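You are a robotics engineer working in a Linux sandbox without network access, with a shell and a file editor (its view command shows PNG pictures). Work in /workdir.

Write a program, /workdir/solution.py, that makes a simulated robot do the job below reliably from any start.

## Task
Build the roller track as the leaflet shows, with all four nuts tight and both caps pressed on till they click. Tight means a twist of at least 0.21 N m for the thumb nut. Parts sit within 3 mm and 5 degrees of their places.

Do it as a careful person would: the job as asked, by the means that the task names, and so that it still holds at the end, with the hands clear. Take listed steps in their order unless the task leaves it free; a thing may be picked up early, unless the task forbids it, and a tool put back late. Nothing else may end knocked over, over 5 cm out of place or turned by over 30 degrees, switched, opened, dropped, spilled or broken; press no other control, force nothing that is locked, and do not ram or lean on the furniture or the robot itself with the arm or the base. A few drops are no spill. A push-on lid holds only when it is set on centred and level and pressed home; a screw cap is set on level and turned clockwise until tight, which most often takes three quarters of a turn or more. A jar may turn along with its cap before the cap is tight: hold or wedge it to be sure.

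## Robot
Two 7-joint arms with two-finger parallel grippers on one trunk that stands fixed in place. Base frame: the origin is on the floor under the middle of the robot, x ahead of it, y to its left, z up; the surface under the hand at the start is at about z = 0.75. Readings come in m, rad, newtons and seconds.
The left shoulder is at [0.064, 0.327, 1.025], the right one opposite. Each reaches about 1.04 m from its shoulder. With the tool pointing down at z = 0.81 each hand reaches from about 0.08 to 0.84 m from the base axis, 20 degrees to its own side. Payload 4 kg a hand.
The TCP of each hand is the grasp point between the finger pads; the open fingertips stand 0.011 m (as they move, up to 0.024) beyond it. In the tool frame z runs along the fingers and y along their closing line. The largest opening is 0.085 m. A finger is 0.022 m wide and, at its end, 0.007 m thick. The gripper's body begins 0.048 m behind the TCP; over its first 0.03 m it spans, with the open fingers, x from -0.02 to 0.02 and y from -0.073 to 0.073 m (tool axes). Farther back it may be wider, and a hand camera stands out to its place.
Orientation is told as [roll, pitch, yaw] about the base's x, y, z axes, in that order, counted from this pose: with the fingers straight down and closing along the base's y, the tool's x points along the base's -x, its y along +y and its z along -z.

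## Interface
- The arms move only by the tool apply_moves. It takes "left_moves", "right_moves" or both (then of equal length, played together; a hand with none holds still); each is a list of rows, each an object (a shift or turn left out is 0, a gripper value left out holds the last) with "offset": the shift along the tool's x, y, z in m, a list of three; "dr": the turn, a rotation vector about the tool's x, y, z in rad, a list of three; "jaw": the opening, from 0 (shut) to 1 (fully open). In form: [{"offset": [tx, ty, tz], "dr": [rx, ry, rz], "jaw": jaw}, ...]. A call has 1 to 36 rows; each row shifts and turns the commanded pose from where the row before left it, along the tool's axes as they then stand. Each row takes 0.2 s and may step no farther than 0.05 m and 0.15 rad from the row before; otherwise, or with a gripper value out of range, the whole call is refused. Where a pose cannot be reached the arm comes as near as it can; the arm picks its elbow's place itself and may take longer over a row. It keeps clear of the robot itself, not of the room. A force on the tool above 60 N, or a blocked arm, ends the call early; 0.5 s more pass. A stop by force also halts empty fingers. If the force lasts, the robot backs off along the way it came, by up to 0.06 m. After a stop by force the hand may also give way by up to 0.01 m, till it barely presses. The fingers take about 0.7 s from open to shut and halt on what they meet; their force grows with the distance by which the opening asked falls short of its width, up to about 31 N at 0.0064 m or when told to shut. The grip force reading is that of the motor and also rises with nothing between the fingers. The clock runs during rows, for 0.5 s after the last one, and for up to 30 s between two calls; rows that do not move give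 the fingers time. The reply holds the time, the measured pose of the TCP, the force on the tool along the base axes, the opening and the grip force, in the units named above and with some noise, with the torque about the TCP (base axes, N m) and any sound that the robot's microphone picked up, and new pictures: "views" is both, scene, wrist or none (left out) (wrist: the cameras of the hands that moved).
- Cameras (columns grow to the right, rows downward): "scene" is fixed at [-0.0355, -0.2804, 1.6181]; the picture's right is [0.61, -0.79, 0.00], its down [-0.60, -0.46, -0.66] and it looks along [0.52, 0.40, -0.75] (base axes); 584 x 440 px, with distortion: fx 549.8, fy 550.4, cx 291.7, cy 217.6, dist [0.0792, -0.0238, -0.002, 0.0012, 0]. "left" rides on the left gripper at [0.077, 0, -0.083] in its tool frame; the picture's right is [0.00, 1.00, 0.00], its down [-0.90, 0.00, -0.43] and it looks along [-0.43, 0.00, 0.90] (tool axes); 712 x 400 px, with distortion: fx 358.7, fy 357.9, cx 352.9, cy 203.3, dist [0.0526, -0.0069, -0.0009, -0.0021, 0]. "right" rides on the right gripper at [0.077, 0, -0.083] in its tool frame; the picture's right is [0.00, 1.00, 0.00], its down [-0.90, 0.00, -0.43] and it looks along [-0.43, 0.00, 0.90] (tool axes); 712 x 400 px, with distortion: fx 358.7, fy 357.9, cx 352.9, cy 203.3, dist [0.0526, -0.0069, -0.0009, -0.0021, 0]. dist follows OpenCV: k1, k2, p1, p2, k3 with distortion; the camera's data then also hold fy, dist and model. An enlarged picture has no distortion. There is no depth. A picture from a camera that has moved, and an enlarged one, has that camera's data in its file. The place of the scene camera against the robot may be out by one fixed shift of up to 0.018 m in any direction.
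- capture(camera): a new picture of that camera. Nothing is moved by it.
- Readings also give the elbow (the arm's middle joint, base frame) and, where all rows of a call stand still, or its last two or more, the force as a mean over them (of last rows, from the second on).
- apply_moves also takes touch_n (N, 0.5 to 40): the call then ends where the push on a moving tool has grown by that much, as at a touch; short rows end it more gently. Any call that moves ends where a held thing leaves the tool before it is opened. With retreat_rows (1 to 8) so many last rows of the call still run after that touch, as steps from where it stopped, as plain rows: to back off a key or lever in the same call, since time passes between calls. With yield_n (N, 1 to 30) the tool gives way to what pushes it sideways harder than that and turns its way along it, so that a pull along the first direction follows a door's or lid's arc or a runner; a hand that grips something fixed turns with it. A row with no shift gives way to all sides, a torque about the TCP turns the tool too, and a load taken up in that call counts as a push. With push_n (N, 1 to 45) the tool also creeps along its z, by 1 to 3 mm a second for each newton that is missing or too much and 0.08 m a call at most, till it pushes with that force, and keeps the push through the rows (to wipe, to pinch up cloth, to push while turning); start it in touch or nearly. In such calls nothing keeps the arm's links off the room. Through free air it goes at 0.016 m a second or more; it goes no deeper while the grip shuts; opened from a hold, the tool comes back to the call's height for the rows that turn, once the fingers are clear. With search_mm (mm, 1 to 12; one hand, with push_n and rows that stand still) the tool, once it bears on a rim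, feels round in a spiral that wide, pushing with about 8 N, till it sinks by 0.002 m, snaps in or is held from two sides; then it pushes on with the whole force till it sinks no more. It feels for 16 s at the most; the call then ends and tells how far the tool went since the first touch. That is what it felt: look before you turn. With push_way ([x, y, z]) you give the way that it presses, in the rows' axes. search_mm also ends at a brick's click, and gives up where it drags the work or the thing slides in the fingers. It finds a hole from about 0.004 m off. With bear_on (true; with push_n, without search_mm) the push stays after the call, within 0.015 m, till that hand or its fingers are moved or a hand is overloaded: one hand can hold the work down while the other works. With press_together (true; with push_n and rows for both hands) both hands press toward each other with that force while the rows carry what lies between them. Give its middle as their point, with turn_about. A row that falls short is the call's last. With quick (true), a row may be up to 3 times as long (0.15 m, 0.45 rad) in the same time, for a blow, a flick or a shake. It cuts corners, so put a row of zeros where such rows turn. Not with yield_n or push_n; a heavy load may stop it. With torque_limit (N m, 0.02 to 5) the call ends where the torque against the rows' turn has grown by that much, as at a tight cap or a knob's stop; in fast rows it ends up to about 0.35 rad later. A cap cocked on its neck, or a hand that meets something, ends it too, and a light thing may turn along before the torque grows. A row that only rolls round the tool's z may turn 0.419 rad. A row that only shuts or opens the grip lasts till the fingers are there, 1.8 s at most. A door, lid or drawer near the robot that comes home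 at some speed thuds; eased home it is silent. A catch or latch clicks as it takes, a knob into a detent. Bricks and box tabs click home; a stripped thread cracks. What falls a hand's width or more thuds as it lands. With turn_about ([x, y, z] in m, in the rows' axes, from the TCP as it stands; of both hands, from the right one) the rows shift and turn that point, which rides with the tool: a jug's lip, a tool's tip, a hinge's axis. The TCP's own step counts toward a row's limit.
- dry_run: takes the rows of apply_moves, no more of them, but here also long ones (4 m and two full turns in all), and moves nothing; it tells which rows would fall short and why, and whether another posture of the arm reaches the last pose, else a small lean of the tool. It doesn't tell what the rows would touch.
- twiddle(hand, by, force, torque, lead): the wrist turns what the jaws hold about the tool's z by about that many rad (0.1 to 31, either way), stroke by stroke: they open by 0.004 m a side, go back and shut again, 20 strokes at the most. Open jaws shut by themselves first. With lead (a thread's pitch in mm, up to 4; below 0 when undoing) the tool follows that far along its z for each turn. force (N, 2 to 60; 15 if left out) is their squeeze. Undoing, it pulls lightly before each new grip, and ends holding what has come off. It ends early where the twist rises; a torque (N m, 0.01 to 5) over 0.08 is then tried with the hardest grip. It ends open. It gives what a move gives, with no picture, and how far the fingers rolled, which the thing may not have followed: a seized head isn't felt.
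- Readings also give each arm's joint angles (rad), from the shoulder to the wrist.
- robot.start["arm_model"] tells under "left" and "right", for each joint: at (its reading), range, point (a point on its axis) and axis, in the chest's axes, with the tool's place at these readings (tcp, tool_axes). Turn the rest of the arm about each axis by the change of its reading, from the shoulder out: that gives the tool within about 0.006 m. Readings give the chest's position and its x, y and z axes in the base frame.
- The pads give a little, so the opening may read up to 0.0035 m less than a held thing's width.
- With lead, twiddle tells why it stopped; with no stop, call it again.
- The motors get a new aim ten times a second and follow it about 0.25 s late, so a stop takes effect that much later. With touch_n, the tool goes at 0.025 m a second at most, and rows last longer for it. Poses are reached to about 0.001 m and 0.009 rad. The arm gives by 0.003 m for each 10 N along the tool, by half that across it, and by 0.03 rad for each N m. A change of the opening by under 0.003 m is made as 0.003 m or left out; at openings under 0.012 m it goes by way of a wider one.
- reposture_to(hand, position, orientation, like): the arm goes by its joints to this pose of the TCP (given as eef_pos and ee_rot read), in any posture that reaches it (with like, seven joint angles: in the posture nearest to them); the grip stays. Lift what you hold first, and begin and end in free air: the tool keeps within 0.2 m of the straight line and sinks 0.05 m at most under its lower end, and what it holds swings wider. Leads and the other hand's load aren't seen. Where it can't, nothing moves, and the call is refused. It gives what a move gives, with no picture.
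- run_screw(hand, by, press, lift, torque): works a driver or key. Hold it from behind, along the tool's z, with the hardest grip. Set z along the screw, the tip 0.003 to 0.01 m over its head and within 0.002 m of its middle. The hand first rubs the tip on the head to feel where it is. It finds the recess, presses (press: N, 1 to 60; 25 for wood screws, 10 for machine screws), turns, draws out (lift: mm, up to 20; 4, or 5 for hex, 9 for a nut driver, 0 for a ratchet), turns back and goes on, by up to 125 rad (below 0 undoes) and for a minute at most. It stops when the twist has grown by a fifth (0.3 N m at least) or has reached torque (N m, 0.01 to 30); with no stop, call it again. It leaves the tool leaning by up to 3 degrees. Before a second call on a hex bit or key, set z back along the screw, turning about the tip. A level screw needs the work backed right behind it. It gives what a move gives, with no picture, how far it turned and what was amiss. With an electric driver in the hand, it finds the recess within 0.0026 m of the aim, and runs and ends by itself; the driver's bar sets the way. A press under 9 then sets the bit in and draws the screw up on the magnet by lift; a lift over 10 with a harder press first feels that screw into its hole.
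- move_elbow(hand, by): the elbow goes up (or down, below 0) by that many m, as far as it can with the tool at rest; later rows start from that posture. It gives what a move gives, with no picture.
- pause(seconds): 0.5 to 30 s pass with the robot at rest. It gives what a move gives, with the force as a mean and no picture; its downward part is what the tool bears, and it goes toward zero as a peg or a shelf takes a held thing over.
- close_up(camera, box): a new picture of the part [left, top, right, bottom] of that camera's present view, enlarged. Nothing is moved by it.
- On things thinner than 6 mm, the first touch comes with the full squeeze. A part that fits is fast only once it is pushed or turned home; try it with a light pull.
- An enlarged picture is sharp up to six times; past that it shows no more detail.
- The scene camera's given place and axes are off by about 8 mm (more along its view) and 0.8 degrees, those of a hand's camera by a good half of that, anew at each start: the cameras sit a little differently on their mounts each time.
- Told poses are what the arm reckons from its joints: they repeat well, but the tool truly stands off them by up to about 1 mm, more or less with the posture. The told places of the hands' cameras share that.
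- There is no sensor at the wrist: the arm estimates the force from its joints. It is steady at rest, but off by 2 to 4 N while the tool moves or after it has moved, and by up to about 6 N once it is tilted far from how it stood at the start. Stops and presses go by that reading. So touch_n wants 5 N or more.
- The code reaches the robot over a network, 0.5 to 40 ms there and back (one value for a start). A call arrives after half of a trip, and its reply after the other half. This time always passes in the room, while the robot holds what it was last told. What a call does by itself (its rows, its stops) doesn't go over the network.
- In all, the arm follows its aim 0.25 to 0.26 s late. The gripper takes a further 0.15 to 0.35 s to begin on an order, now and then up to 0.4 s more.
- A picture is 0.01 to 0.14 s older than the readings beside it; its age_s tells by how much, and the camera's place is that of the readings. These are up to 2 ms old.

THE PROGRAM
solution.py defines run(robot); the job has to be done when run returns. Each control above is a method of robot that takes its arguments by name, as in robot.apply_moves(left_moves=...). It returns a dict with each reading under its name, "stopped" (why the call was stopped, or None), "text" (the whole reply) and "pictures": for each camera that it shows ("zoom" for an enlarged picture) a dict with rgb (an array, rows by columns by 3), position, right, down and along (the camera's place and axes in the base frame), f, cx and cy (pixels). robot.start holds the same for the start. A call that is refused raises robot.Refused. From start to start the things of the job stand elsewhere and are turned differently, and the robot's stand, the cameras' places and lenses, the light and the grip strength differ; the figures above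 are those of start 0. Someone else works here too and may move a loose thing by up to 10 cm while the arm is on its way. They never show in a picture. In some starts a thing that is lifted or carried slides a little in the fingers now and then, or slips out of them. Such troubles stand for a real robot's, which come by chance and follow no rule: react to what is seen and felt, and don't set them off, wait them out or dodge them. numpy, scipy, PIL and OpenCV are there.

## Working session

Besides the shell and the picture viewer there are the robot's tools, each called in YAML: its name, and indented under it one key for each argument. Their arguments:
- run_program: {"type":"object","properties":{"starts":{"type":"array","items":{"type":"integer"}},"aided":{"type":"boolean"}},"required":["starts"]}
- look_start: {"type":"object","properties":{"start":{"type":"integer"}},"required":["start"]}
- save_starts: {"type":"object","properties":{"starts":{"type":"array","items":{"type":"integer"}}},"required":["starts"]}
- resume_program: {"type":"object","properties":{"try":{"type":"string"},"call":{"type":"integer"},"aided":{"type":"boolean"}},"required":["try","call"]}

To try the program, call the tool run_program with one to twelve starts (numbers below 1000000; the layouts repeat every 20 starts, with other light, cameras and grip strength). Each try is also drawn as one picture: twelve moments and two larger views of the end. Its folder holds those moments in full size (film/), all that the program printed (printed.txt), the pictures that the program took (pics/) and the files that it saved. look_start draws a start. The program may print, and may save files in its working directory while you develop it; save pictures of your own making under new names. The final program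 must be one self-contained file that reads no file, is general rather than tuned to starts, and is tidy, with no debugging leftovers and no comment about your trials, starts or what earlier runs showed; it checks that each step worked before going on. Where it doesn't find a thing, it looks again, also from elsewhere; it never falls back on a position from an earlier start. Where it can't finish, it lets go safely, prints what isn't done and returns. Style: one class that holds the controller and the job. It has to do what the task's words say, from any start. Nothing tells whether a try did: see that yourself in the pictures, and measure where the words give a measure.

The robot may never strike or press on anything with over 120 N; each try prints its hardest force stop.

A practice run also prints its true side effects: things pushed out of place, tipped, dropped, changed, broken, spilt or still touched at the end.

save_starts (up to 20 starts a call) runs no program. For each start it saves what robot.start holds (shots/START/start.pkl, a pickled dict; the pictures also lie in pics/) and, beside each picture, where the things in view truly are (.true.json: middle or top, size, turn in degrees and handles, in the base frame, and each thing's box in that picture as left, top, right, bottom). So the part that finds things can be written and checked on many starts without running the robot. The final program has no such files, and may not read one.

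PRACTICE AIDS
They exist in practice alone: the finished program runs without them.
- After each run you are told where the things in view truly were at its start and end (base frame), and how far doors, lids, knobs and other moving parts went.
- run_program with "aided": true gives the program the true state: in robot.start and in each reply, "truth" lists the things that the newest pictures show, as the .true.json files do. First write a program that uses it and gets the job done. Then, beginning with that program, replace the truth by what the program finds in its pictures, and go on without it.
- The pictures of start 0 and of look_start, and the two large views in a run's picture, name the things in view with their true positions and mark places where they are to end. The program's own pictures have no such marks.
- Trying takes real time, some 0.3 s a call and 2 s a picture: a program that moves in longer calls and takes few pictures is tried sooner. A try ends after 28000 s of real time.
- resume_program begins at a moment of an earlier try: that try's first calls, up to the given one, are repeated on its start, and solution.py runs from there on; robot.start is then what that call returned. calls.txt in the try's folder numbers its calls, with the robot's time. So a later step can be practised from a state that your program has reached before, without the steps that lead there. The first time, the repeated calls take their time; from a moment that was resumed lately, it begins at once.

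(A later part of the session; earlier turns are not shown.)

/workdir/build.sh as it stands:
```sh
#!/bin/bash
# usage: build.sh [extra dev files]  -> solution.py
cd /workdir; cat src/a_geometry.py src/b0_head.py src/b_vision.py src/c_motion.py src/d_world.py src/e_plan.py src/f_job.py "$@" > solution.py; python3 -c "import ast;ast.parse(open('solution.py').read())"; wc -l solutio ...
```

View /workdir/runs/022_start102/film.png

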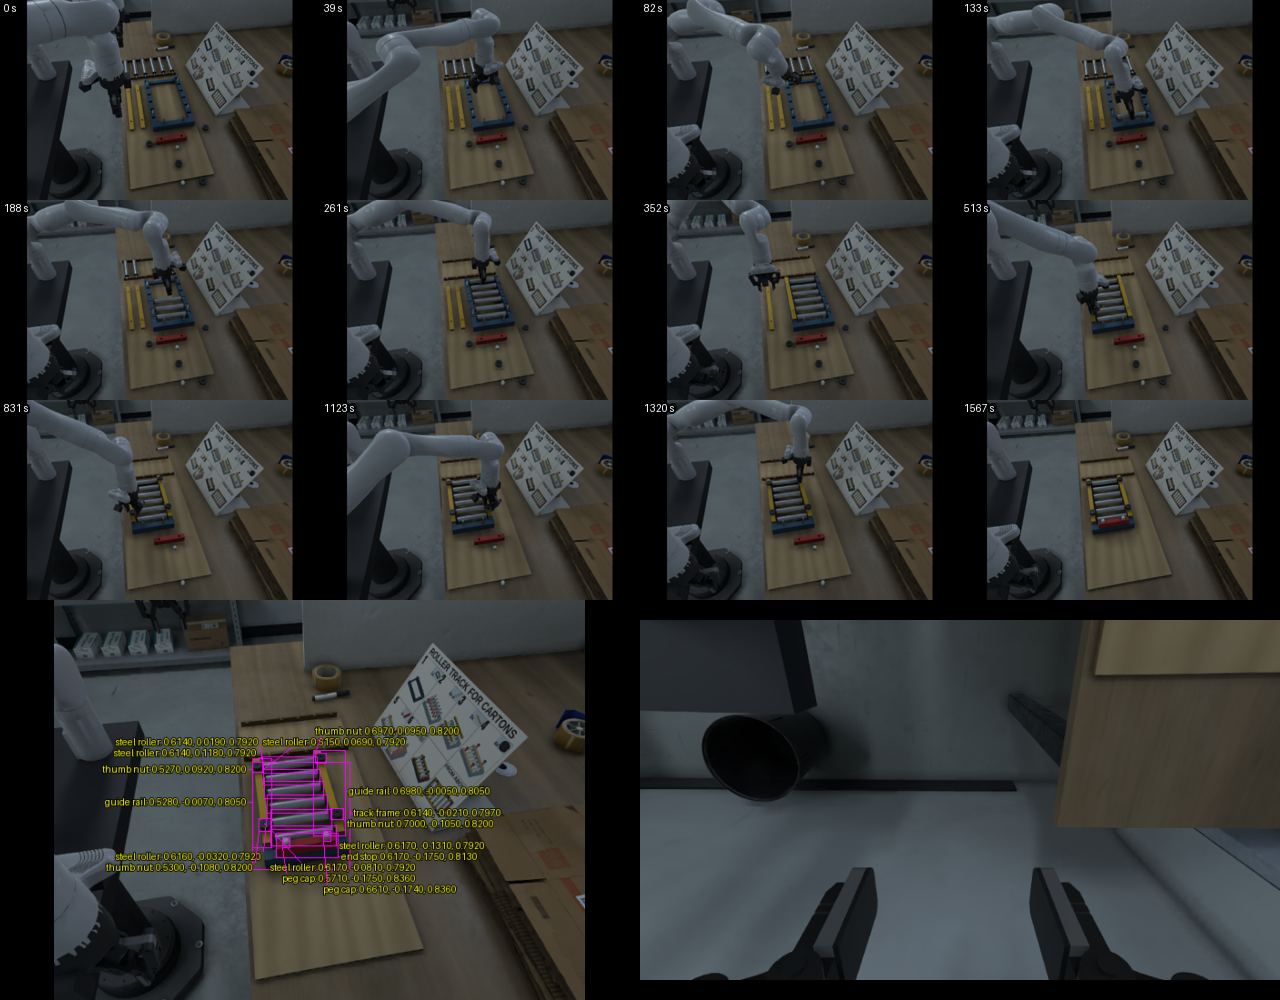

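```bash
cd /workdir; ls runs/022_start102/film
```

```text
00_0s.png
01_39s.png
02_82s.png
03_133s.png
04_188s.png
05_261s.png
06_352s.png
07_513s.png
08_831s.png
09_1123s.png
10_1320s.png
11_1567s.png
```

```bash
cd /workdir; awk 'length>120' src/*.py; ./build.sh dev/wrap.py; cp -r src /tmp/src_024; rm -f runs/016*/log.pkl runs/017*/log.pkl; df -h /workdir | tail -1
```

```text
1420 solution.py
/dev/vda        252G   15G   67G  19% /
```

run_program:
  starts: [124,132,133,134,135,136,137,139,128,122,126,120]

```text
start 124: the program ran to its end; ended at 1596 s after 520 calls; force stops 0; side effects: none; picture: runs/024_start124/film.png
truly, at the start (base frame, m): track frame middle [0.71, -0.075, 0.797], turned -90.0 degrees; steel roller middle [0.52, 0.225, 0.774], turned 0.0 degrees; steel roller middle [0.574, 0.225, 0.774], turned 0.0 degrees; steel roller middle [0.628, 0.225, 0.774], turned 0.0 degrees; steel roller middle [0.682, 0.225, 0.774], turned 0.0 degrees; steel roller middle [0.736, 0.225, 0.774], turned 0.0 degrees; steel roller middle [0.79, 0.225, 0.774], turned 0.0 degrees; guide rail middle [0.57, -0.07, 0.765], turned -90.0 degrees; guide rail middle [0.518, -0.07, 0.765], turned -90.0 degrees; end stop middle [0.582, -0.316, 0.773], turned -34.0 degrees; thumb nut middle [0.859, -0.222, 0.758], turned 149.0 degrees; thumb nut middle [0.784, -0.442, 0.766], turned -83.0 degrees; peg cap middle [0.726, -0.338, 0.766], turned -23.0 degrees; thumb nut middle [0.812, -0.382, 0.766], turned -177.0 degrees; thumb nut middle [0.498, -0.352, 0.766], turned 52.0 degrees; peg cap middle [0.643, -0.414, 0.766], turned 28.0 degrees
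truly, at the end (base frame, m): track frame middle [0.591, -0.074, 0.797], turned -89.0 degrees; steel roller middle [0.591, 0.066, 0.792], turned 90.0 degrees; steel roller middle [0.592, 0.015, 0.792], turned -90.0 degrees; steel roller middle [0.591, -0.035, 0.792], turned -89.0 degrees; steel roller middle [0.592, -0.134, 0.792], turned -89.0 degrees; steel roller middle [0.593, -0.184, 0.792], turned -89.0 degrees; steel roller middle [0.591, -0.084, 0.792], turned -89.0 degrees; guide rail middle [0.505, -0.06, 0.805], turned -90.0 degrees; guide rail middle [0.675, -0.058, 0.805], turned -89.0 degrees; end stop middle [0.593, -0.228, 0.813], turned -90.0 degrees; thumb nut middle [0.505, 0.04, 0.82], turned 152.0 degrees; thumb nut middle [0.675, 0.041, 0.82], turned -29.0 degrees; peg cap middle [0.547, -0.228, 0.836], turned -5.0 degrees; thumb nut middle [0.677, -0.159, 0.82], turned -147.0 degrees; thumb nut middle [0.507, -0.16, 0.82], turned -57.0 degrees; peg cap middle [0.637, -0.227, 0.836], turned 46.0 degrees
truly, parts that move: flat cup carton first short base flap turns from 90 (shut) to 0 (open) degrees: 0.1 at the start, 0.1 to 0.1 on the way, 0.1 at the end; used tissue carton first short base flap turns from 90 (shut) to 0 (open) degrees: -8.8 at the start, -8.8 to -8.8 on the way, -8.8 at the end; flat tea carton first short base flap turns from 90 (shut) to 0 (open) degrees: 0.1 at the start, 0.1 to 0.1 on the way, 0.1 at the end; flat cup carton second long base flap turns from 90 (shut) to 0 (open) degrees: 0 at the start, 0 to 0 on the way, 0 at the end; flat sock carton second long base flap turns from 90 (shut) to 0 (open) degrees: -0 at the start, -0 to -0 on the way, -0 at the end; flat sock carton first long base flap turns from 90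 (shut) to 0 (open) degrees: 0 at the start, 0 to 0 on the way, 0 at the end
sim 1595.7 real 3465 calls 520

start 132: the program ran to its end; ended at 1358 s after 423 calls; force stops 0; side effects: none; picture: runs/024_start132/film.png
truly, at the start (base frame, m): track frame middle [0.61, -0.025, 0.797], turned -90.0 degrees; steel roller middle [0.42, 0.275, 0.774], turned 0.0 degrees; steel roller middle [0.474, 0.275, 0.774], turned 0.0 degrees; steel roller middle [0.528, 0.275, 0.774], turned 0.0 degrees; steel roller middle [0.582, 0.275, 0.774], turned 0.0 degrees; steel roller middle [0.636, 0.275, 0.774], turned 0.0 degrees; steel roller middle [0.69, 0.275, 0.774], turned 0.0 degrees; guide rail middle [0.47, -0.02, 0.765], turned -90.0 degrees; guide rail middle [0.418, -0.02, 0.765], turned -90.0 degrees; end stop middle [0.695, -0.34, 0.773], turned 164.0 degrees; thumb nut middle [0.482, -0.258, 0.766], turned -150.0 degrees; thumb nut middle [0.505, -0.353, 0.766], turned -88.0 degrees; peg cap middle [0.582, -0.217, 0.766], turned 28.0 degrees; thumb nut middle [0.712, -0.226, 0.766], turned -71.0 degrees; thumb nut middle [0.452, -0.429, 0.759], turned 44.0 degrees; peg cap middle [0.458, -0.381, 0.766], turned -176.0 degrees
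truly, at the end (base frame, m): track frame middle [0.609, -0.025, 0.797], turned -90.0 degrees; steel roller middle [0.609, 0.116, 0.792], turned -90.0 degrees; steel roller middle [0.609, 0.065, 0.792], turned -90.0 degrees; steel roller middle [0.609, 0.015, 0.792], turned -90.0 degrees; steel roller middle [0.608, -0.084, 0.792], turned -90.0 degrees; steel roller middle [0.608, -0.135, 0.792], turned -90.0 degrees; steel roller middle [0.609, -0.035, 0.792], turned -90.0 degrees; guide rail middle [0.524, -0.009, 0.805], turned -90.0 degrees; guide rail middle [0.695, -0.01, 0.805], turned -90.0 degrees; end stop middle [0.61, -0.177, 0.813], turned 90.0 degrees; thumb nut middle [0.524, 0.09, 0.82], turned -155.0 degrees; thumb nut middle [0.694, -0.11, 0.82], turned -47.0 degrees; peg cap middle [0.564, -0.178, 0.836], turned -36.0 degrees; thumb nut middle [0.694, 0.09, 0.82], turned 97.0 degrees; peg cap middle [0.654, -0.178, 0.836], turned -109.0 degrees
truly, parts that move: flat cup carton first short base flap turns from 90 (shut) to 0 (open) degrees: 0.1 at the start, 0.1 to 0.1 on the way, 0.1 at the end; used tissue carton first short base flap turns from 90 (shut) to 0 (open) degrees: -8.8 at the start, -8.8 to -8.8 on the way, -8.8 at the end; flat cup carton second long base flap turns from 90 (shut) to 0 (open) degrees: 0 at the start, 0 to 0 on the way, 0 at the end
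sim 1357.7 real 3157 calls 423

start 133: the program ran to its end; ended at 1436 s after 472 calls; force stops 0; side effects: none; picture: runs/024_start133/film.png
truly, at the start (base frame, m): track frame middle [0.56, 0.025, 0.797], turned -90.0 degrees; steel roller middle [0.37, 0.325, 0.774], turned 0.0 degrees; steel roller middle [0.424, 0.325, 0.774], turned 0.0 degrees; steel roller middle [0.478, 0.325, 0.774], turned 0.0 degrees; steel roller middle [0.532, 0.325, 0.774], turned 0.0 degrees; steel roller middle [0.586, 0.325, 0.774], turned 0.0 degrees; steel roller middle [0.64, 0.325, 0.774], turned 0.0 degrees; guide rail middle [0.42, 0.03, 0.765], turned -90.0 degrees; guide rail middle [0.368, 0.03, 0.765], turned -90.0 degrees; end stop middle [0.691, -0.25, 0.765], turned 176.0 degrees; thumb nut middle [0.455, -0.218, 0.766], turned 174.0 degrees; thumb nut middle [0.353, -0.276, 0.766], turned -136.0 degrees; peg cap middle [0.415, -0.205, 0.766], turned 78.0 degrees; thumb nut middle [0.539, -0.233, 0.766], turned 148.0 degrees; thumb nut middle [0.434, -0.391, 0.758], turned -125.0 degrees; peg cap middle [0.356, -0.359, 0.766], turned 39.0 degrees
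truly, at the end (base frame, m): track frame middle [0.56, 0.025, 0.797], turned -90.0 degrees; steel roller middle [0.558, 0.164, 0.792], turned 90.0 degrees; steel roller middle [0.558, 0.115, 0.792], turned -90.0 degrees; steel roller middle [0.559, 0.064, 0.792], turned -90.0 degrees; steel roller middle [0.558, -0.036, 0.792], turned -90.0 degrees; steel roller middle [0.56, -0.085, 0.792], turned -90.0 degrees; steel roller middle [0.56, 0.015, 0.792], turned -90.0 degrees; guide rail middle [0.474, 0.041, 0.805], turned -90.0 degrees; guide rail middle [0.644, 0.04, 0.805], turned -90.0 degrees; end stop middle [0.559, -0.128, 0.813], turned 90.0 degrees; thumb nut middle [0.645, -0.06, 0.82], turned -21.0 degrees; peg cap middle [0.515, -0.128, 0.836], turned 176.0 degrees; thumb nut middle [0.475, -0.06, 0.82], turned 34.0 degrees; thumb nut middle [0.645, 0.14, 0.82], turned -169.0 degrees; peg cap middle [0.605, -0.128, 0.836], turned 23.0 degrees; marker pen middle [0.655, 0.525, 0.759], turned 7.0 degrees
At 1267 s: the cap does not sit in the fingers as it should.
sim 1436.3 real 3175 calls 472

start 134: the program ran to its end; ended at 1856 s after 476 calls; force stops 0; side effects: none; picture: runs/024_start134/film.png
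truly, at the start (base frame, m): track frame middle [0.56, 0.125, 0.797], turned -90.0 degrees; steel roller middle [0.37, 0.425, 0.774], turned 0.0 degrees; steel roller middle [0.424, 0.425, 0.774], turned 0.0 degrees; steel roller middle [0.478, 0.425, 0.774], turned 0.0 degrees; steel roller middle [0.532, 0.425, 0.774], turned 0.0 degrees; steel roller middle [0.586, 0.425, 0.774], turned 0.0 degrees; steel roller middle [0.64, 0.425, 0.774], turned 0.0 degrees; guide rail middle [0.42, 0.13, 0.765], turned -90.0 degrees; guide rail middle [0.368, 0.13, 0.765], turned -90.0 degrees; end stop middle [0.622, -0.146, 0.773], turned -52.0 degrees; thumb nut middle [0.526, -0.135, 0.766], turned -139.0 degrees; thumb nut middle [0.525, -0.279, 0.759], turned 174.0 degrees; peg cap middle [0.521, -0.07, 0.766], turned 106.0 degrees; thumb nut middle [0.699, -0.047, 0.758], turned 40.0 degrees; thumb nut middle [0.414, -0.212, 0.766], turned 28.0 degrees; peg cap middle [0.42, -0.252, 0.766], turned -179.0 degrees
truly, at the end (base frame, m): track frame middle [0.56, 0.125, 0.797], turned -90.0 degrees; steel roller middle [0.561, 0.265, 0.792], turned -91.0 degrees; steel roller middle [0.56, 0.215, 0.792], turned -90.0 degrees; steel roller middle [0.56, 0.165, 0.792], turned -90.0 degrees; steel roller middle [0.56, 0.065, 0.792], turned -91.0 degrees; steel roller middle [0.559, 0.015, 0.792], turned -90.0 degrees; steel roller middle [0.559, 0.115, 0.792], turned -90.0 degrees; guide rail middle [0.475, 0.139, 0.805], turned -90.0 degrees; guide rail middle [0.645, 0.139, 0.805], turned -90.0 degrees; end stop middle [0.56, -0.028, 0.813], turned -90.0 degrees; thumb nut middle [0.475, 0.24, 0.82], turned -158.0 degrees; thumb nut middle [0.645, 0.24, 0.82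], turned -63.0 degrees; peg cap middle [0.515, -0.028, 0.836], turned 61.0 degrees; thumb nut middle [0.645, 0.04, 0.82], turned -66.0 degrees; peg cap middle [0.605, -0.028, 0.836], turned -127.0 degrees; marker pen middle [0.655, 0.625, 0.759], turned 7.0 degrees
truly, parts that move: flat cup carton first short base flap turns from 90 (shut) to 0 (open) degrees: 0.1 at the start, 0.1 to 0.1 on the way, 0.1 at the end; used tissue carton first short base flap turns from 90 (shut) to 0 (open) degrees: -8.8 at the start, -8.8 to -8.8 on the way, -8.8 at the end; flat tea carton first short base flap turns from 90 (shut) to 0 (open) degrees: 0.1 at the start, 0.1 to 0.1 on the way, 0.1 at the end; flat sock carton first short base flap turns from 90 (shut) to 0 (open) degrees: 0 at the start, 0 to 0 on the way, 0 at the end; flat biscuit carton first long base flap turns from 90 (shut) to 0 (open) degrees: 0 at the start, 0 to 0 on the way, 0 at the end; used tissue carton first long base flap turns from 90 (shut) to 0 (open) degrees: -9.8 at the start, -9.8 to -9.8 on the way, -9.8 at the end; flat cup carton second long base flap turns from 90 (shut) to 0 (open) degrees: 0 at the start, 0 to 0 on the way, 0 at the end; flat sock carton second long base flap turns from 90 (shut) to 0 (open) degrees: -0 at the start, -0 to -0 on the way, -0 at the end
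At 1132 s: a thumb nut did not run down its stud.
sim 1855.7 real 4212 calls 476

start 135: the program ran to its end; ended at 1528 s after 484 calls; force stops 0; side effects: none; picture: runs/024_start135/film.png
truly, at the start (base frame, m): track frame middle [0.61, -0.025, 0.797], turned -90.0 degrees; steel roller middle [0.42, 0.275, 0.774], turned 0.0 degrees; steel roller middle [0.474, 0.275, 0.774], turned 0.0 degrees; steel roller middle [0.528, 0.275, 0.774], turned 0.0 degrees; steel roller middle [0.582, 0.275, 0.774], turned 0.0 degrees; steel roller middle [0.636, 0.275, 0.774], turned 0.0 degrees; steel roller middle [0.69, 0.275, 0.774], turned 0.0 degrees; guide rail middle [0.47, -0.02, 0.765], turned -90.0 degrees; guide rail middle [0.417, -0.011, 0.765], turned -90.0 degrees; end stop middle [0.719, -0.342, 0.773], turned 151.0 degrees; thumb nut middle [0.607, -0.266, 0.766], turned -142.0 degrees; thumb nut middle [0.404, -0.284, 0.766], turned 162.0 degrees; peg cap middle [0.659, -0.217, 0.766], turned -16.0 degrees; thumb nut middle [0.758, -0.244, 0.758], turned 101.0 degrees; thumb nut middle [0.445, -0.411, 0.766], turned -99.0 degrees; peg cap middle [0.577, -0.382, 0.766], turned 100.0 degrees
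truly, at the end (base frame, m): track frame middle [0.61, -0.025, 0.797], turned -90.0 degrees; steel roller middle [0.61, 0.116, 0.792], turned -90.0 degrees; steel roller middle [0.61, 0.065, 0.792], turned -91.0 degrees; steel roller middle [0.61, 0.015, 0.792], turned -90.0 degrees; steel roller middle [0.608, -0.084, 0.792], turned -90.0 degrees; steel roller middle [0.609, -0.134, 0.792], turned -90.0 degrees; steel roller middle [0.61, -0.034, 0.792], turned -90.0 degrees; guide rail middle [0.526, -0.01, 0.805], turned -90.0 degrees; guide rail middle [0.696, -0.01, 0.805], turned -90.0 degrees; end stop middle [0.611, -0.177, 0.813], turned 90.0 degrees; thumb nut middle [0.695, -0.11, 0.82], turned 176.0 degrees; thumb nut middle [0.525, 0.09, 0.82], turned 82.0 degrees; thumb nut middle [0.695, 0.09, 0.82], turned 38.0 degrees; peg cap middle [0.656, -0.178, 0.838], turned 174.0 degrees
truly, parts that move: flat cup carton first short base flap turns from 90 (shut) to 0 (open) degrees: 0.1 at the start, 0.1 to 0.1 on the way, 0.1 at the end; flat cup carton second long base flap turns from 90 (shut) to 0 (open) degrees: 0 at the start, 0 to 0 on the way, 0 at the end
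At 427 s: the right hand did not get where it was going (stopped in row 7 (right hand): the held thing left the tool; the commanded pose is now the measured one).
sim 1528.1 real 3410 calls 484

start 136: the program ran to its end; ended at 1402 s after 422 calls; force stops 0; side effects: none; picture: runs/024_start136/film.png
truly, at the start (base frame, m): track frame middle [0.614, -0.008, 0.797], turned -90.0 degrees; steel roller middle [0.425, 0.293, 0.774], turned 0.0 degrees; steel roller middle [0.479, 0.293, 0.774], turned 0.0 degrees; steel roller middle [0.533, 0.292, 0.774], turned 0.0 degrees; steel roller middle [0.587, 0.292, 0.774], turned 0.0 degrees; steel roller middle [0.641, 0.292, 0.774], turned 0.0 degrees; steel roller middle [0.695, 0.292, 0.774], turned 0.0 degrees; guide rail middle [0.474, -0.002, 0.765], turned -90.0 degrees; guide rail middle [0.422, -0.002, 0.765], turned -90.0 degrees; end stop middle [0.589, -0.231, 0.773], turned -90.0 degrees; thumb nut middle [0.66, -0.288, 0.766], turned 180.0 degrees; thumb nut middle [0.556, -0.381, 0.766], turned -73.0 degrees; peg cap middle [0.581, -0.293, 0.766], turned 88.0 degrees; thumb nut middle [0.461, -0.252, 0.766], turned 172.0 degrees; thumb nut middle [0.406, -0.336, 0.766], turned 95.0 degrees; peg cap middle [0.428, -0.438, 0.758], turned 172.0 degrees
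truly, at the end (base frame, m): track frame middle [0.613, -0.007, 0.797], turned -89.0 degrees; steel roller middle [0.61, 0.133, 0.792], turned -90.0 degrees; steel roller middle [0.612, 0.083, 0.792], turned -90.0 degrees; steel roller middle [0.612, 0.032, 0.792], turned -90.0 degrees; steel roller middle [0.613, -0.067, 0.792], turned -90.0 degrees; steel roller middle [0.612, -0.117, 0.792], turned -89.0 degrees; steel roller middle [0.613, -0.018, 0.792], turned -90.0 degrees; guide rail middle [0.528, 0.007, 0.805], turned -89.0 degrees; guide rail middle [0.698, 0.009, 0.805], turned -90.0 degrees; end stop middle [0.615, -0.16, 0.813], turned -90.0 degrees; thumb nut middle [0.529, -0.093, 0.82], turned 75.0 degrees; thumb nut middle [0.699, -0.091, 0.82], turned 32.0 degrees; peg cap middle [0.569, -0.161, 0.836], turned 104.0 degrees; thumb nut middle [0.527, 0.107, 0.82], turned -175.0 degrees; thumb nut middle [0.697, 0.109, 0.82], turned 111.0 degrees; peg cap middle [0.659, -0.16, 0.836], turned -120.0 degrees
truly, parts that move: flat cup carton first short base flap turns from 90 (shut) to 0 (open) degrees: 0.1 at the start, 0.1 to 0.1 on the way, 0.1 at the end; flat cup carton second long base flap turns from 90 (shut) to 0 (open) degrees: 0 at the start, 0 to 0 on the way, 0 at the end; flat sock carton first long base flap turns from 90 (shut) to 0 (open) degrees: 0 at the start, 0 to 0 on the way, 0 at the end
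sim 1401.7 real 3332 calls 422

start 137: the program ran to its end; ended at 1426 s after 462 calls; force stops 0; side effects: none; picture: runs/024_start137/film.png
truly, at the start (base frame, m): track frame middle [0.56, 0.025, 0.797], turned -90.0 degrees; steel roller middle [0.37, 0.325, 0.774], turned 0.0 degrees; steel roller middle [0.424, 0.325, 0.774], turned 0.0 degrees; steel roller middle [0.478, 0.325, 0.774], turned 0.0 degrees; steel roller middle [0.532, 0.325, 0.774], turned 0.0 degrees; steel roller middle [0.586, 0.325, 0.774], turned 0.0 degrees; steel roller middle [0.64, 0.325, 0.774], turned 0.0 degrees; guide rail middle [0.42, 0.03, 0.765], turned -90.0 degrees; guide rail middle [0.368, 0.03, 0.765], turned -90.0 degrees; end stop middle [0.396, -0.208, 0.773], turned -97.0 degrees; thumb nut middle [0.689, -0.137, 0.758], turned -38.0 degrees; thumb nut middle [0.686, -0.378, 0.758], turned 65.0 degrees; peg cap middle [0.539, -0.214, 0.766], turned 111.0 degrees; thumb nut middle [0.708, -0.21, 0.758], turned -29.0 degrees; thumb nut middle [0.372, -0.357, 0.766], turned -4.0 degrees; peg cap middle [0.489, -0.322, 0.766], turned 93.0 degrees
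truly, at the end (base frame, m): track frame middle [0.559, 0.025, 0.797], turned -90.0 degrees; steel roller middle [0.559, 0.165, 0.792], turned 90.0 degrees; steel roller middle [0.559, 0.115, 0.792], turned -91.0 degrees; steel roller middle [0.56, 0.065, 0.792], turned -90.0 degrees; steel roller middle [0.559, -0.035, 0.792], turned -91.0 degrees; steel roller middle [0.559, -0.084, 0.792], turned -90.0 degrees; steel roller middle [0.559, 0.015, 0.792], turned -91.0 degrees; guide rail middle [0.474, 0.041, 0.805], turned -90.0 degrees; guide rail middle [0.644, 0.041, 0.805], turned -90.0 degrees; end stop middle [0.559, -0.128, 0.813], turned -90.0 degrees; thumb nut middle [0.474, -0.059, 0.82], turned -171.0 degrees; thumb nut middle [0.644, -0.06, 0.82], turned -143.0 degrees; peg cap middle [0.514, -0.128, 0.836], turned 33.0 degrees; thumb nut middle [0.475, 0.141, 0.82], turned -61.0 degrees; thumb nut middle [0.645, 0.14, 0.82], turned -91.0 degrees; peg cap middle [0.604, -0.128, 0.836], turned 49.0 degrees
truly, parts that move: flat cup carton first short base flap turns from 90 (shut) to 0 (open) degrees: 0.1 at the start, 0.1 to 0.1 on the way, 0.1 at the end; used tissue carton first short base flap turns from 90 (shut) to 0 (open) degrees: -8.8 at the start, -8.8 to -8.8 on the way, -8.8 at the end; flat tea carton first short base flap turns from 90 (shut) to 0 (open) degrees: 0.1 at the start, 0.1 to 0.1 on the way, 0.1 at the end; flat sock carton first long base flap turns from 90 (shut) to 0 (open) degrees: 0 at the start, 0 to 0 on the way, 0 at the end; flat biscuit carton first long base flap turns from 90 (shut) to 0 (open) degrees: 0 at the start, 0 to 0 on the way, 0 at the end; flat cup carton first long base flap turns from 90 (shut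) to 0 (open) degrees: 0 at the start, 0 to 0 on the way, 0 at the end
At 1307 s: the fingers did not close on the cap as they should.
sim 1425.6 real 3204 calls 462

start 139: the program ran to its end; ended at 2509 s after 912 calls; force stops 0; side effects: none; picture: runs/024_start139/film.png
truly, at the start (base frame, m): track frame middle [0.61, 0.075, 0.797], turned -90.0 degrees; steel roller middle [0.42, 0.375, 0.774], turned 0.0 degrees; steel roller middle [0.474, 0.375, 0.774], turned 0.0 degrees; steel roller middle [0.528, 0.375, 0.774], turned 0.0 degrees; steel roller middle [0.582, 0.375, 0.774], turned 0.0 degrees; steel roller middle [0.636, 0.375, 0.774], turned 0.0 degrees; steel roller middle [0.69, 0.375, 0.774], turned 0.0 degrees; guide rail middle [0.47, 0.08, 0.765], turned -90.0 degrees; guide rail middle [0.418, 0.08, 0.765], turned -90.0 degrees; end stop middle [0.524, -0.174, 0.773], turned 91.0 degrees; thumb nut middle [0.755, -0.031, 0.758], turned -67.0 degrees; thumb nut middle [0.445, -0.308, 0.766], turned -151.0 degrees; peg cap middle [0.692, -0.201, 0.766], turned -120.0 degrees; thumb nut middle [0.455, -0.12, 0.766], turned -24.0 degrees; thumb nut middle [0.395, -0.168, 0.766], turned 101.0 degrees; peg cap middle [0.593, -0.351, 0.758], turned -1.0 degrees
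truly, at the end (base frame, m): track frame middle [0.572, 0.078, 0.797], turned -89.0 degrees; steel roller middle [0.571, 0.218, 0.792], turned -90.0 degrees; steel roller middle [0.571, 0.168, 0.792], turned -90.0 degrees; steel roller middle [0.572, 0.118, 0.792], turned -90.0 degrees; steel roller middle [0.574, 0.018, 0.792], turned -89.0 degrees; steel roller middle [0.575, -0.032, 0.792], turned -89.0 degrees; steel roller middle [0.574, 0.068, 0.792], turned -90.0 degrees; guide rail middle [0.486, 0.093, 0.805], turned -89.0 degrees; guide rail middle [0.656, 0.094, 0.805], turned -89.0 degrees; end stop middle [0.574, -0.075, 0.813], turned 90.0 degrees; thumb nut middle [0.486, 0.192, 0.82], turned -88.0 degrees; thumb nut middle [0.656, 0.194, 0.82], turned -158.0 degrees; peg cap middle [0.529, -0.076, 0.838], turned 146.0 degrees; thumb nut middle [0.488, -0.008, 0.82], turned 53.0 degrees; thumb nut middle [0.658, -0.006, 0.82], turned 123.0 degrees; peg cap middle [0.549, -0.163, 0.766], turned 64.0 degrees
At 399 s: the fingers did not close on the thumb nut as they should.
At 1513 s: the fingers did not close on the cap as they should.
At 1604 s: the fingers did not close on the cap as they should.
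At 1686 s: the fingers did not close on the cap as they should.
At 1772 s: the fingers did not close on the cap as they should.
At 1853 s: the fingers did not close on the cap as they should.
At 1936 s: the fingers did not close on the cap as they should.
At 2019 s: the fingers did not close on the cap as they should.
At 2105 s: the fingers did not close on the cap as they should.
At 2187 s: the fingers did not close on the cap as they should.
At 2270 s: the fingers did not close on the cap as they should.
At 2349 s: the fingers did not close on the cap as they should.
At 2492 s: the fingers did not close on the cap as they should.
Not done: 2 of 2 caps.
sim 2509.4 real 4345 calls 912

start 128: the program ran to its end; ended at 1464 s after 461 calls; force stops 0; side effects: none; picture: runs/024_start128/film.png
truly, at the start (base frame, m): track frame middle [0.51, 0.025, 0.797], turned -90.0 degrees; steel roller middle [0.32, 0.325, 0.774], turned 0.0 degrees; steel roller middle [0.374, 0.325, 0.774], turned 0.0 degrees; steel roller middle [0.428, 0.325, 0.774], turned 0.0 degrees; steel roller middle [0.482, 0.325, 0.774], turned 0.0 degrees; steel roller middle [0.536, 0.325, 0.774], turned 0.0 degrees; steel roller middle [0.59, 0.325, 0.774], turned 0.0 degrees; guide rail middle [0.37, 0.03, 0.765], turned -90.0 degrees; guide rail middle [0.318, 0.03, 0.765], turned -90.0 degrees; end stop middle [0.38, -0.2, 0.773], turned 60.0 degrees; thumb nut middle [0.549, -0.276, 0.766], turned -57.0 degrees; thumb nut middle [0.495, -0.363, 0.766], turned -166.0 degrees; peg cap middle [0.436, -0.286, 0.766], turned -19.0 degrees; thumb nut middle [0.635, -0.23, 0.758], turned -106.0 degrees; thumb nut middle [0.325, -0.324, 0.766], turned 51.0 degrees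; peg cap middle [0.631, -0.318, 0.758], turned 167.0 degrees
truly, at the end (base frame, m): track frame middle [0.51, 0.025, 0.797], turned -90.0 degrees; steel roller middle [0.509, 0.164, 0.792], turned -90.0 degrees; steel roller middle [0.51, 0.115, 0.792], turned -90.0 degrees; steel roller middle [0.51, 0.065, 0.792], turned -90.0 degrees; steel roller middle [0.51, -0.035, 0.792], turned -90.0 degrees; steel roller middle [0.51, -0.085, 0.792], turned -90.0 degrees; steel roller middle [0.509, 0.015, 0.792], turned -90.0 degrees; guide rail middle [0.424, 0.04, 0.805], turned -90.0 degrees; guide rail middle [0.594, 0.039, 0.805], turned -90.0 degrees; end stop middle [0.51, -0.129, 0.813], turned 90.0 degrees; thumb nut middle [0.425, 0.14, 0.82], turned -141.0 degrees; thumb nut middle [0.595, -0.06, 0.82], turned -42.0 degrees; peg cap middle [0.465, -0.128, 0.836], turned -39.0 degrees; thumb nut middle [0.425, -0.06, 0.82], turned -150.0 degrees; thumb nut middle [0.595, 0.14, 0.82], turned 123.0 degrees; peg cap middle [0.555, -0.128, 0.836], turned 171.0 degrees
truly, parts that move: flat cup carton first short base flap turns from 90 (shut) to 0 (open) degrees: 0.1 at the start, 0.1 to 0.1 on the way, 0.1 at the end; flat sock carton first short base flap turns from 90 (shut) to 0 (open) degrees: 0 at the start, 0 to 0 on the way, 0 at the end; flat cup carton second long base flap turns from 90 (shut) to 0 (open) degrees: 0 at the start, 0 to 0 on the way, 0 at the end
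At 363 s: the fingers did not close on the thumb nut as they should.
sim 1463.6 real 3424 calls 461

start 122: the program ran to its end; ended at 1548 s after 501 calls; force stops 0; side effects: none; picture: runs/024_start122/film.png
truly, at the start (base frame, m): track frame middle [0.71, -0.025, 0.797], turned -90.0 degrees; steel roller middle [0.52, 0.275, 0.774], turned 0.0 degrees; steel roller middle [0.574, 0.275, 0.774], turned 0.0 degrees; steel roller middle [0.628, 0.275, 0.774], turned 0.0 degrees; steel roller middle [0.682, 0.275, 0.774], turned 0.0 degrees; steel roller middle [0.736, 0.275, 0.774], turned 0.0 degrees; steel roller middle [0.79, 0.275, 0.774], turned 0.0 degrees; guide rail middle [0.57, -0.02, 0.765], turned -90.0 degrees; guide rail middle [0.518, -0.02, 0.765], turned -90.0 degrees; end stop middle [0.685, -0.248, 0.773], turned -90.0 degrees; thumb nut middle [0.585, -0.252, 0.766], turned 115.0 degrees; thumb nut middle [0.69, -0.36, 0.766], turned -49.0 degrees; peg cap middle [0.702, -0.288, 0.766], turned -146.0 degrees; thumb nut middle [0.858, -0.209, 0.758], turned -102.0 degrees; thumb nut middle [0.765, -0.439, 0.758], turned -4.0 degrees; peg cap middle [0.688, -0.432, 0.758], turned 7.0 degrees
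truly, at the end (base frame, m): track frame middle [0.614, -0.022, 0.797], turned -88.0 degrees; steel roller middle [0.611, 0.117, 0.792], turned -88.0 degrees; steel roller middle [0.61, 0.068, 0.792], turned -88.0 degrees; steel roller middle [0.616, -0.031, 0.792], turned -88.0 degrees; steel roller middle [0.62, -0.132, 0.792], turned -88.0 degrees; steel roller middle [0.615, 0.018, 0.792], turned -88.0 degrees; guide rail middle [0.528, -0.01, 0.805], turned -88.0 degrees; guide rail middle [0.699, -0.005, 0.805], turned -88.0 degrees; end stop middle [0.62, -0.175, 0.813], turned -88.0 degrees; thumb nut middle [0.525, 0.09, 0.82], turned -98.0 degrees; thumb nut middle [0.695, 0.096, 0.82], turned 3.0 degrees; peg cap middle [0.664, -0.173, 0.836], turned 26.0 degrees
truly, parts that move: flat cup carton first short base flap turns from 90 (shut) to 0 (open) degrees: 0.1 at the start, 0.1 to 0.1 on the way, 0.1 at the end
sim 1547.8 real 3655 calls 501

start 126: the program ran to its end; ended at 1552 s after 499 calls; force stops 0; side effects: none; picture: runs/024_start126/film.png
truly, at the start (base frame, m): track frame middle [0.71, -0.025, 0.797], turned -90.0 degrees; steel roller middle [0.52, 0.275, 0.774], turned 0.0 degrees; steel roller middle [0.574, 0.275, 0.774], turned 0.0 degrees; steel roller middle [0.628, 0.275, 0.774], turned 0.0 degrees; steel roller middle [0.682, 0.275, 0.774], turned 0.0 degrees; steel roller middle [0.736, 0.275, 0.774], turned 0.0 degrees; steel roller middle [0.79, 0.275, 0.774], turned 0.0 degrees; guide rail middle [0.57, -0.02, 0.765], turned -90.0 degrees; guide rail middle [0.518, -0.02, 0.765], turned -90.0 degrees; end stop middle [0.685, -0.248, 0.773], turned -90.0 degrees; thumb nut middle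 [0.791, -0.264, 0.766], turned 6.0 degrees; thumb nut middle [0.508, -0.413, 0.766], turned -62.0 degrees; peg cap middle [0.551, -0.246, 0.766], turned -91.0 degrees; thumb nut middle [0.522, -0.302, 0.766], turned -166.0 degrees; thumb nut middle [0.839, -0.359, 0.758], turned 11.0 degrees; peg cap middle [0.741, -0.374, 0.766], turned 52.0 degrees
truly, at the end (base frame, m): track frame middle [0.616, -0.02, 0.797], turned -88.0 degrees; steel roller middle [0.614, 0.12, 0.792], turned -89.0 degrees; steel roller middle [0.615, 0.07, 0.792], turned -88.0 degrees; steel roller middle [0.617, 0.02, 0.792], turned -88.0 degrees; steel roller middle [0.619, -0.08, 0.792], turned -88.0 degrees; steel roller middle [0.621, -0.13, 0.792], turned -88.0 degrees; steel roller middle [0.617, -0.03, 0.792], turned 92.0 degrees; guide rail middle [0.53, -0.006, 0.805], turned -89.0 degrees; guide rail middle [0.701, -0.003, 0.805], turned -88.0 degrees; end stop middle [0.619, -0.173, 0.813], turned -88.0 degrees; thumb nut middle [0.533, -0.107, 0.82], turned -32.0 degrees; thumb nut middle [0.698, 0.097, 0.82], turned 18.0 degrees; peg cap middle [0.575, -0.174, 0.836], turned -89.0 degrees; thumb nut middle [0.528, 0.093, 0.82], turned -145.0 degrees; thumb nut middle [0.703, -0.103, 0.82], turned 0.0 degrees; peg cap middle [0.665, -0.172, 0.836], turned 66.0 degrees
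truly, parts that move: flat cup carton second long base flap turns from 90 (shut) to 0 (open) degrees: 0 at the start, 0 to 0 on the way, 0 at the end; flat sock carton second long base flap turns from 90 (shut) to 0 (open) degrees: -0 at the start, -0 to -0 on the way, -0 at the end
sim 1552.0 real 3477 calls 499

start 120: the program ran to its end; ended at 1469 s after 459 calls; force stops 0; side effects: none; picture: runs/024_start120/film.png
truly, at the start (base frame, m): track frame middle [0.51, 0.125, 0.797], turned -90.0 degrees; steel roller middle [0.32, 0.425, 0.774], turned 0.0 degrees; steel roller middle [0.374, 0.425, 0.774], turned 0.0 degrees; steel roller middle [0.428, 0.425, 0.774], turned 0.0 degrees; steel roller middle [0.482, 0.425, 0.774], turned 0.0 degrees; steel roller middle [0.536, 0.425, 0.774], turned 0.0 degrees; steel roller middle [0.59, 0.425, 0.774], turned 0.0 degrees; guide rail middle [0.37, 0.13, 0.765], turned -90.0 degrees; guide rail middle [0.318, 0.13, 0.765], turned -90.0 degrees; end stop middle [0.378, -0.102, 0.773], turned -101.0 degrees; thumb nut middle [0.363, -0.17, 0.766], turned 109.0 degrees; thumb nut middle [0.626, -0.27, 0.762], turned -45.0 degrees; peg cap middle [0.657, -0.069, 0.758], turned 140.0 degrees; thumb nut middle [0.579, -0.155, 0.766], turned 29.0 degrees; thumb nut middle [0.506, -0.291, 0.758], turned 33.0 degrees; peg cap middle [0.551, -0.252, 0.766], turned 159.0 degrees
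truly, at the end (base frame, m): track frame middle [0.51, 0.125, 0.797], turned -90.0 degrees; steel roller middle [0.51, 0.265, 0.792], turned -91.0 degrees; steel roller middle [0.509, 0.216, 0.792], turned -90.0 degrees; steel roller middle [0.51, 0.165, 0.792], turned -90.0 degrees; steel roller middle [0.511, 0.066, 0.792], turned -90.0 degrees; steel roller middle [0.51, 0.015, 0.792], turned -90.0 degrees; steel roller middle [0.511, 0.115, 0.792], turned -90.0 degrees; guide rail middle [0.425, 0.141, 0.805], turned -90.0 degrees; guide rail middle [0.595, 0.141, 0.805], turned -90.0 degrees; end stop middle [0.51, -0.028, 0.813], turned 90.0 degrees; thumb nut middle [0.595, 0.04, 0.82], turned -56.0 degrees; thumb nut middle [0.425, 0.04, 0.82], turned 105.0 degrees; thumb nut middle [0.595, 0.24, 0.82], turned 23.0 degrees; peg cap middle [0.555, -0.028, 0.836], turned -97.0 degrees; marker pen middle [0.605, 0.625, 0.759], turned 7.0 degrees; new tape roll middle [0.605, 0.715, 0.774], turned -90.0 degrees
At 1270 s: the end stop is not where it was.
sim 1468.8 real 3374 calls 459
```

```bash
cd /workdir; tail -75 runs/024_start135/trace.txt | sed 's/  */ /g; s/q \[[^]]*\]//' | cut -c1-260 | tail -42
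```

```text
#443 t1464 plan cap {} 0.2s ('right', 0.04, 'pick', array([170., 0., 0.]), 'place', array([-120., -0., 0.]), 'grip', array([ 0., -0., 20.]), 0.011)
#444 t1466 apply r [ 0.5768 -0.3817 0.8467] [0. 0. 2.96] F [0.4, -0.8, 0.3] Mz 0.06 w 0.0267  
#445 t1468 apply r [ 0.5768 -0.3817 0.8061] [0. 0. 2.96] F [0.8, -0.5, 1.2] Mz 0.16 w 0.0267  
#446 t1469 apply r [ 0.5778 -0.3814 0.7869] [0. 0. 2.96] F [0.4, -0.7, 0.3] Mz -0.17 w 0.0267  
#447 t1470 apply r [ 0.5778 -0.3814 0.787 ] [0. 0. 2.96] F [0.1, -0.7, 0.5] Mz -0.18 w 0.0159  
#448 t1472 apply r [ 0.5778 -0.3811 0.8067] [0. 0. 2.96] F [0.2, -1.8, -1.6] Mz -0.11 w 0.0159  
#449 t1475 apply r [ 0.6548 -0.1767 0.914 ] [ 0. 0. -2.1] F [0.4, -2.0, 0.1] Mz 0.0 w 0.0159  
#450 t1476 apply r [ 0.6559 -0.1772 0.8767] [ 0. 0. -2.1] F [-0.2, -1.2, -0.3] Mz 0.04 w 0.0159  
#451 t1476 inhand sup [0.7 0.39 0.7 0.7 0.7 0.44 0.35] [ 0.5 0.3 -0.1] [ 0. 1. -0.] cap [ 0.656 -0.1775 0.8563] z[-0. -0. 1.] x[-0.501 -0.865] 
#452 t1476 track sup 0.82 [0.1 0.3 0. ] yaw 0.6 
#453 t1479 apply r [ 0.6551 -0.1764 0.8577] [ 0. 0. -2.09] F [1.3, -0.7, 0.8] Mz -0.13 w 0.0159  stopped in row 6 (right hand): the force on the tool changed by as much as was asked; the commanded pose now lies on the row's line, as far along as the tool got
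#454 t1486 apply r [ 0.6546 -0.1772 0.8577] [ 0.01 0.02 -2.09] F [1.7, 0.4, -0.7] Mz -0.1 w 0.0159  the right tool went since the first touch: [-0.0009, -0.0009, 0.0002] | stopped in row 8 (right hand): it sank and bears again, or is held from two sides; the c
#455 t1487 apply r [ 0.6546 -0.1772 0.8577] [ 0.01 0.02 -2.09] F [0.9, 0.1, -1.1] Mz -0.09 w 0.0397  
#456 t1488 apply r [ 0.6541 -0.1775 0.8828] [ 0.01 0.02 -2.09] F [1.1, -1.0, -1.2] Mz -0.16 w 0.0397  
#457 t1490 apply r [ 0.654 -0.1768 0.9325] [ 0.01 0.02 -2.09] F [0.4, -1.4, -0.5] Mz 0.02 w 0.0603  
#458 t1490 track sup 0.84 [-0. 0.2 0. ] yaw 0.7 
#459 t1490 confirm True sup 0.86 [0.2 0.1 0.2] cap [ 0.6556 -0.1765 0.8392] z[0. 0. 1.] x[1. 0.001] 
#460 t1492 apply r [ 0.5657 -0.1769 0.914 ] [ 0. -0. -1.04] F [0.9, -0.5, -0.8] Mz 0.21 w 0.0  
#461 t1493 apply r [ 0.5647 -0.1766 0.8935] [-0. -0. -1.05] F [-0.2, -0.7, 0.3] Mz 0.09 w 0.0  
#462 t1494 apply r [ 0.5657 -0.1764 0.8733] [ 0. 0.01 -1.05] F [0.7, -1.0, 0.0] Mz -0.02 w 0.0  
#463 t1496 apply r [ 0.5662 -0.1756 0.8685] [ 0. 0. -1.05] F [-4.9, -4.1, 19.9] Mz 0.13 w 0.0  
#464 t1498 apply r [ 0.5666 -0.1753 0.868 ] [ 0.01 0. -1.05] F [-7.1, -4.7, 30.5] Mz 0.09 w 0.0  
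#465 t1500 apply r [ 0.5659 -0.1758 0.8675] [ 0.01 -0. -1.05] F [-10.3, -6.3, 41.9] Mz 0.11 w 0.0  heard: snap
#466 t1501 apply r [ 0.5656 -0.1759 0.8677] [ 0. 0. -1.05] F [-6.2, -4.1, 24.5] Mz 0.08 w 0.0  
#467 t1503 apply r [ 0.5652 -0.1758 0.8682] [ 0. 0. -1.05] F [0.5, -1.7, 0.0] Mz 0.09 w 0.0107  
#468 t1504 apply r [ 0.5652 -0.1763 0.8797] [ 0. 0. -1.05] F [0.4, -1.0, -0.4] Mz -0.07 w 0.0107  
#469 t1505 apply r [ 0.5658 -0.1768 0.9293] [ 0. 0.01 -1.05] F [0.4, -0.9, 0.1] Mz -0.04 w 0.06  
#470 t1507 apply r [ 0.6553 -0.1762 0.9125] [-0. -0. -1.04] F [0.0, -1.6, 0.8] Mz 0.13 w 0.0  
#471 t1508 apply r [ 0.6555 -0.1767 0.8937] [ 0. 0. -1.05] F [0.1, -1.2, -0.1] Mz -0.03 w 0.0  
#472 t1509 apply r [ 0.6551 -0.1756 0.874 ] [ 0. 0. -1.05] F [1.0, -0.3, -0.4] Mz 0.12 w 0.0  
#473 t1512 apply r [ 0.6565 -0.1749 0.8684] [ 0.01 -0. -1.05] F [-3.3, -2.7, 19.8] Mz -0.01 w 0.0  
#474 t1514 apply r [ 0.6571 -0.1746 0.8679] [ 0.01 -0. -1.05] F [-7.3, -3.8, 29.9] Mz -0.09 w 0.0  
#475 t1516 apply r [ 0.6571 -0.1745 0.8677] [ 0.01 -0.01 -1.05] F [-11.8, -5.4, 41.1] Mz -0.09 w 0.0  
#476 t1518 apply r [ 0.6571 -0.1745 0.8677] [ 0.02 -0.01 -1.05] F [-11.7, -5.1, 44.7] Mz -0.09 w 0.0  
#477 t1519 apply r [ 0.6597 -0.1738 0.8677] [ 0.02 -0. -1.05] F [-1.4, -0.8, 28.6] Mz 0.15 w 0.0  
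#478 t1521 apply r [ 0.6605 -0.1732 0.8698] [ 0.02 -0. -1.05] F [0.8, -1.4, 1.1] Mz -0.01 w 0.0107  
#479 t1522 apply r [ 0.6554 -0.1762 0.8704] [ 0. -0. -1.05] F [0.9, -1.0, 0.8] Mz 0.02 w 0.0107  
#480 t1523 apply r [ 0.6559 -0.1761 0.9203] [-0. -0. -1.04] F [1.1, -0.5, 0.1] Mz -0.08 w 0.06  
#481 t1523 track sup 0.86 [0.1 0.4 0. ] yaw 1.0 
#482 t1523 confirm True sup 0.84 [ 0.8 -0.1 3. ] cap [ 0.6564 -0.1762 0.837 ] z[ 0. -0. 1.] x[1. 0.001] 
#483 t1525 apply r [ 0.6554 -0.1761 0.9837] [ 0. -0. -1.04] F [0.9, -0.1, -0.8] Mz 0.07 w 0.06  
#484 t1528 repos r [ 0.3401 -0.4801 1.0305] [ 0. -0. -1.57] F [1.0, -1.3, 0.7] Mz -0.08 w 0.06  
```

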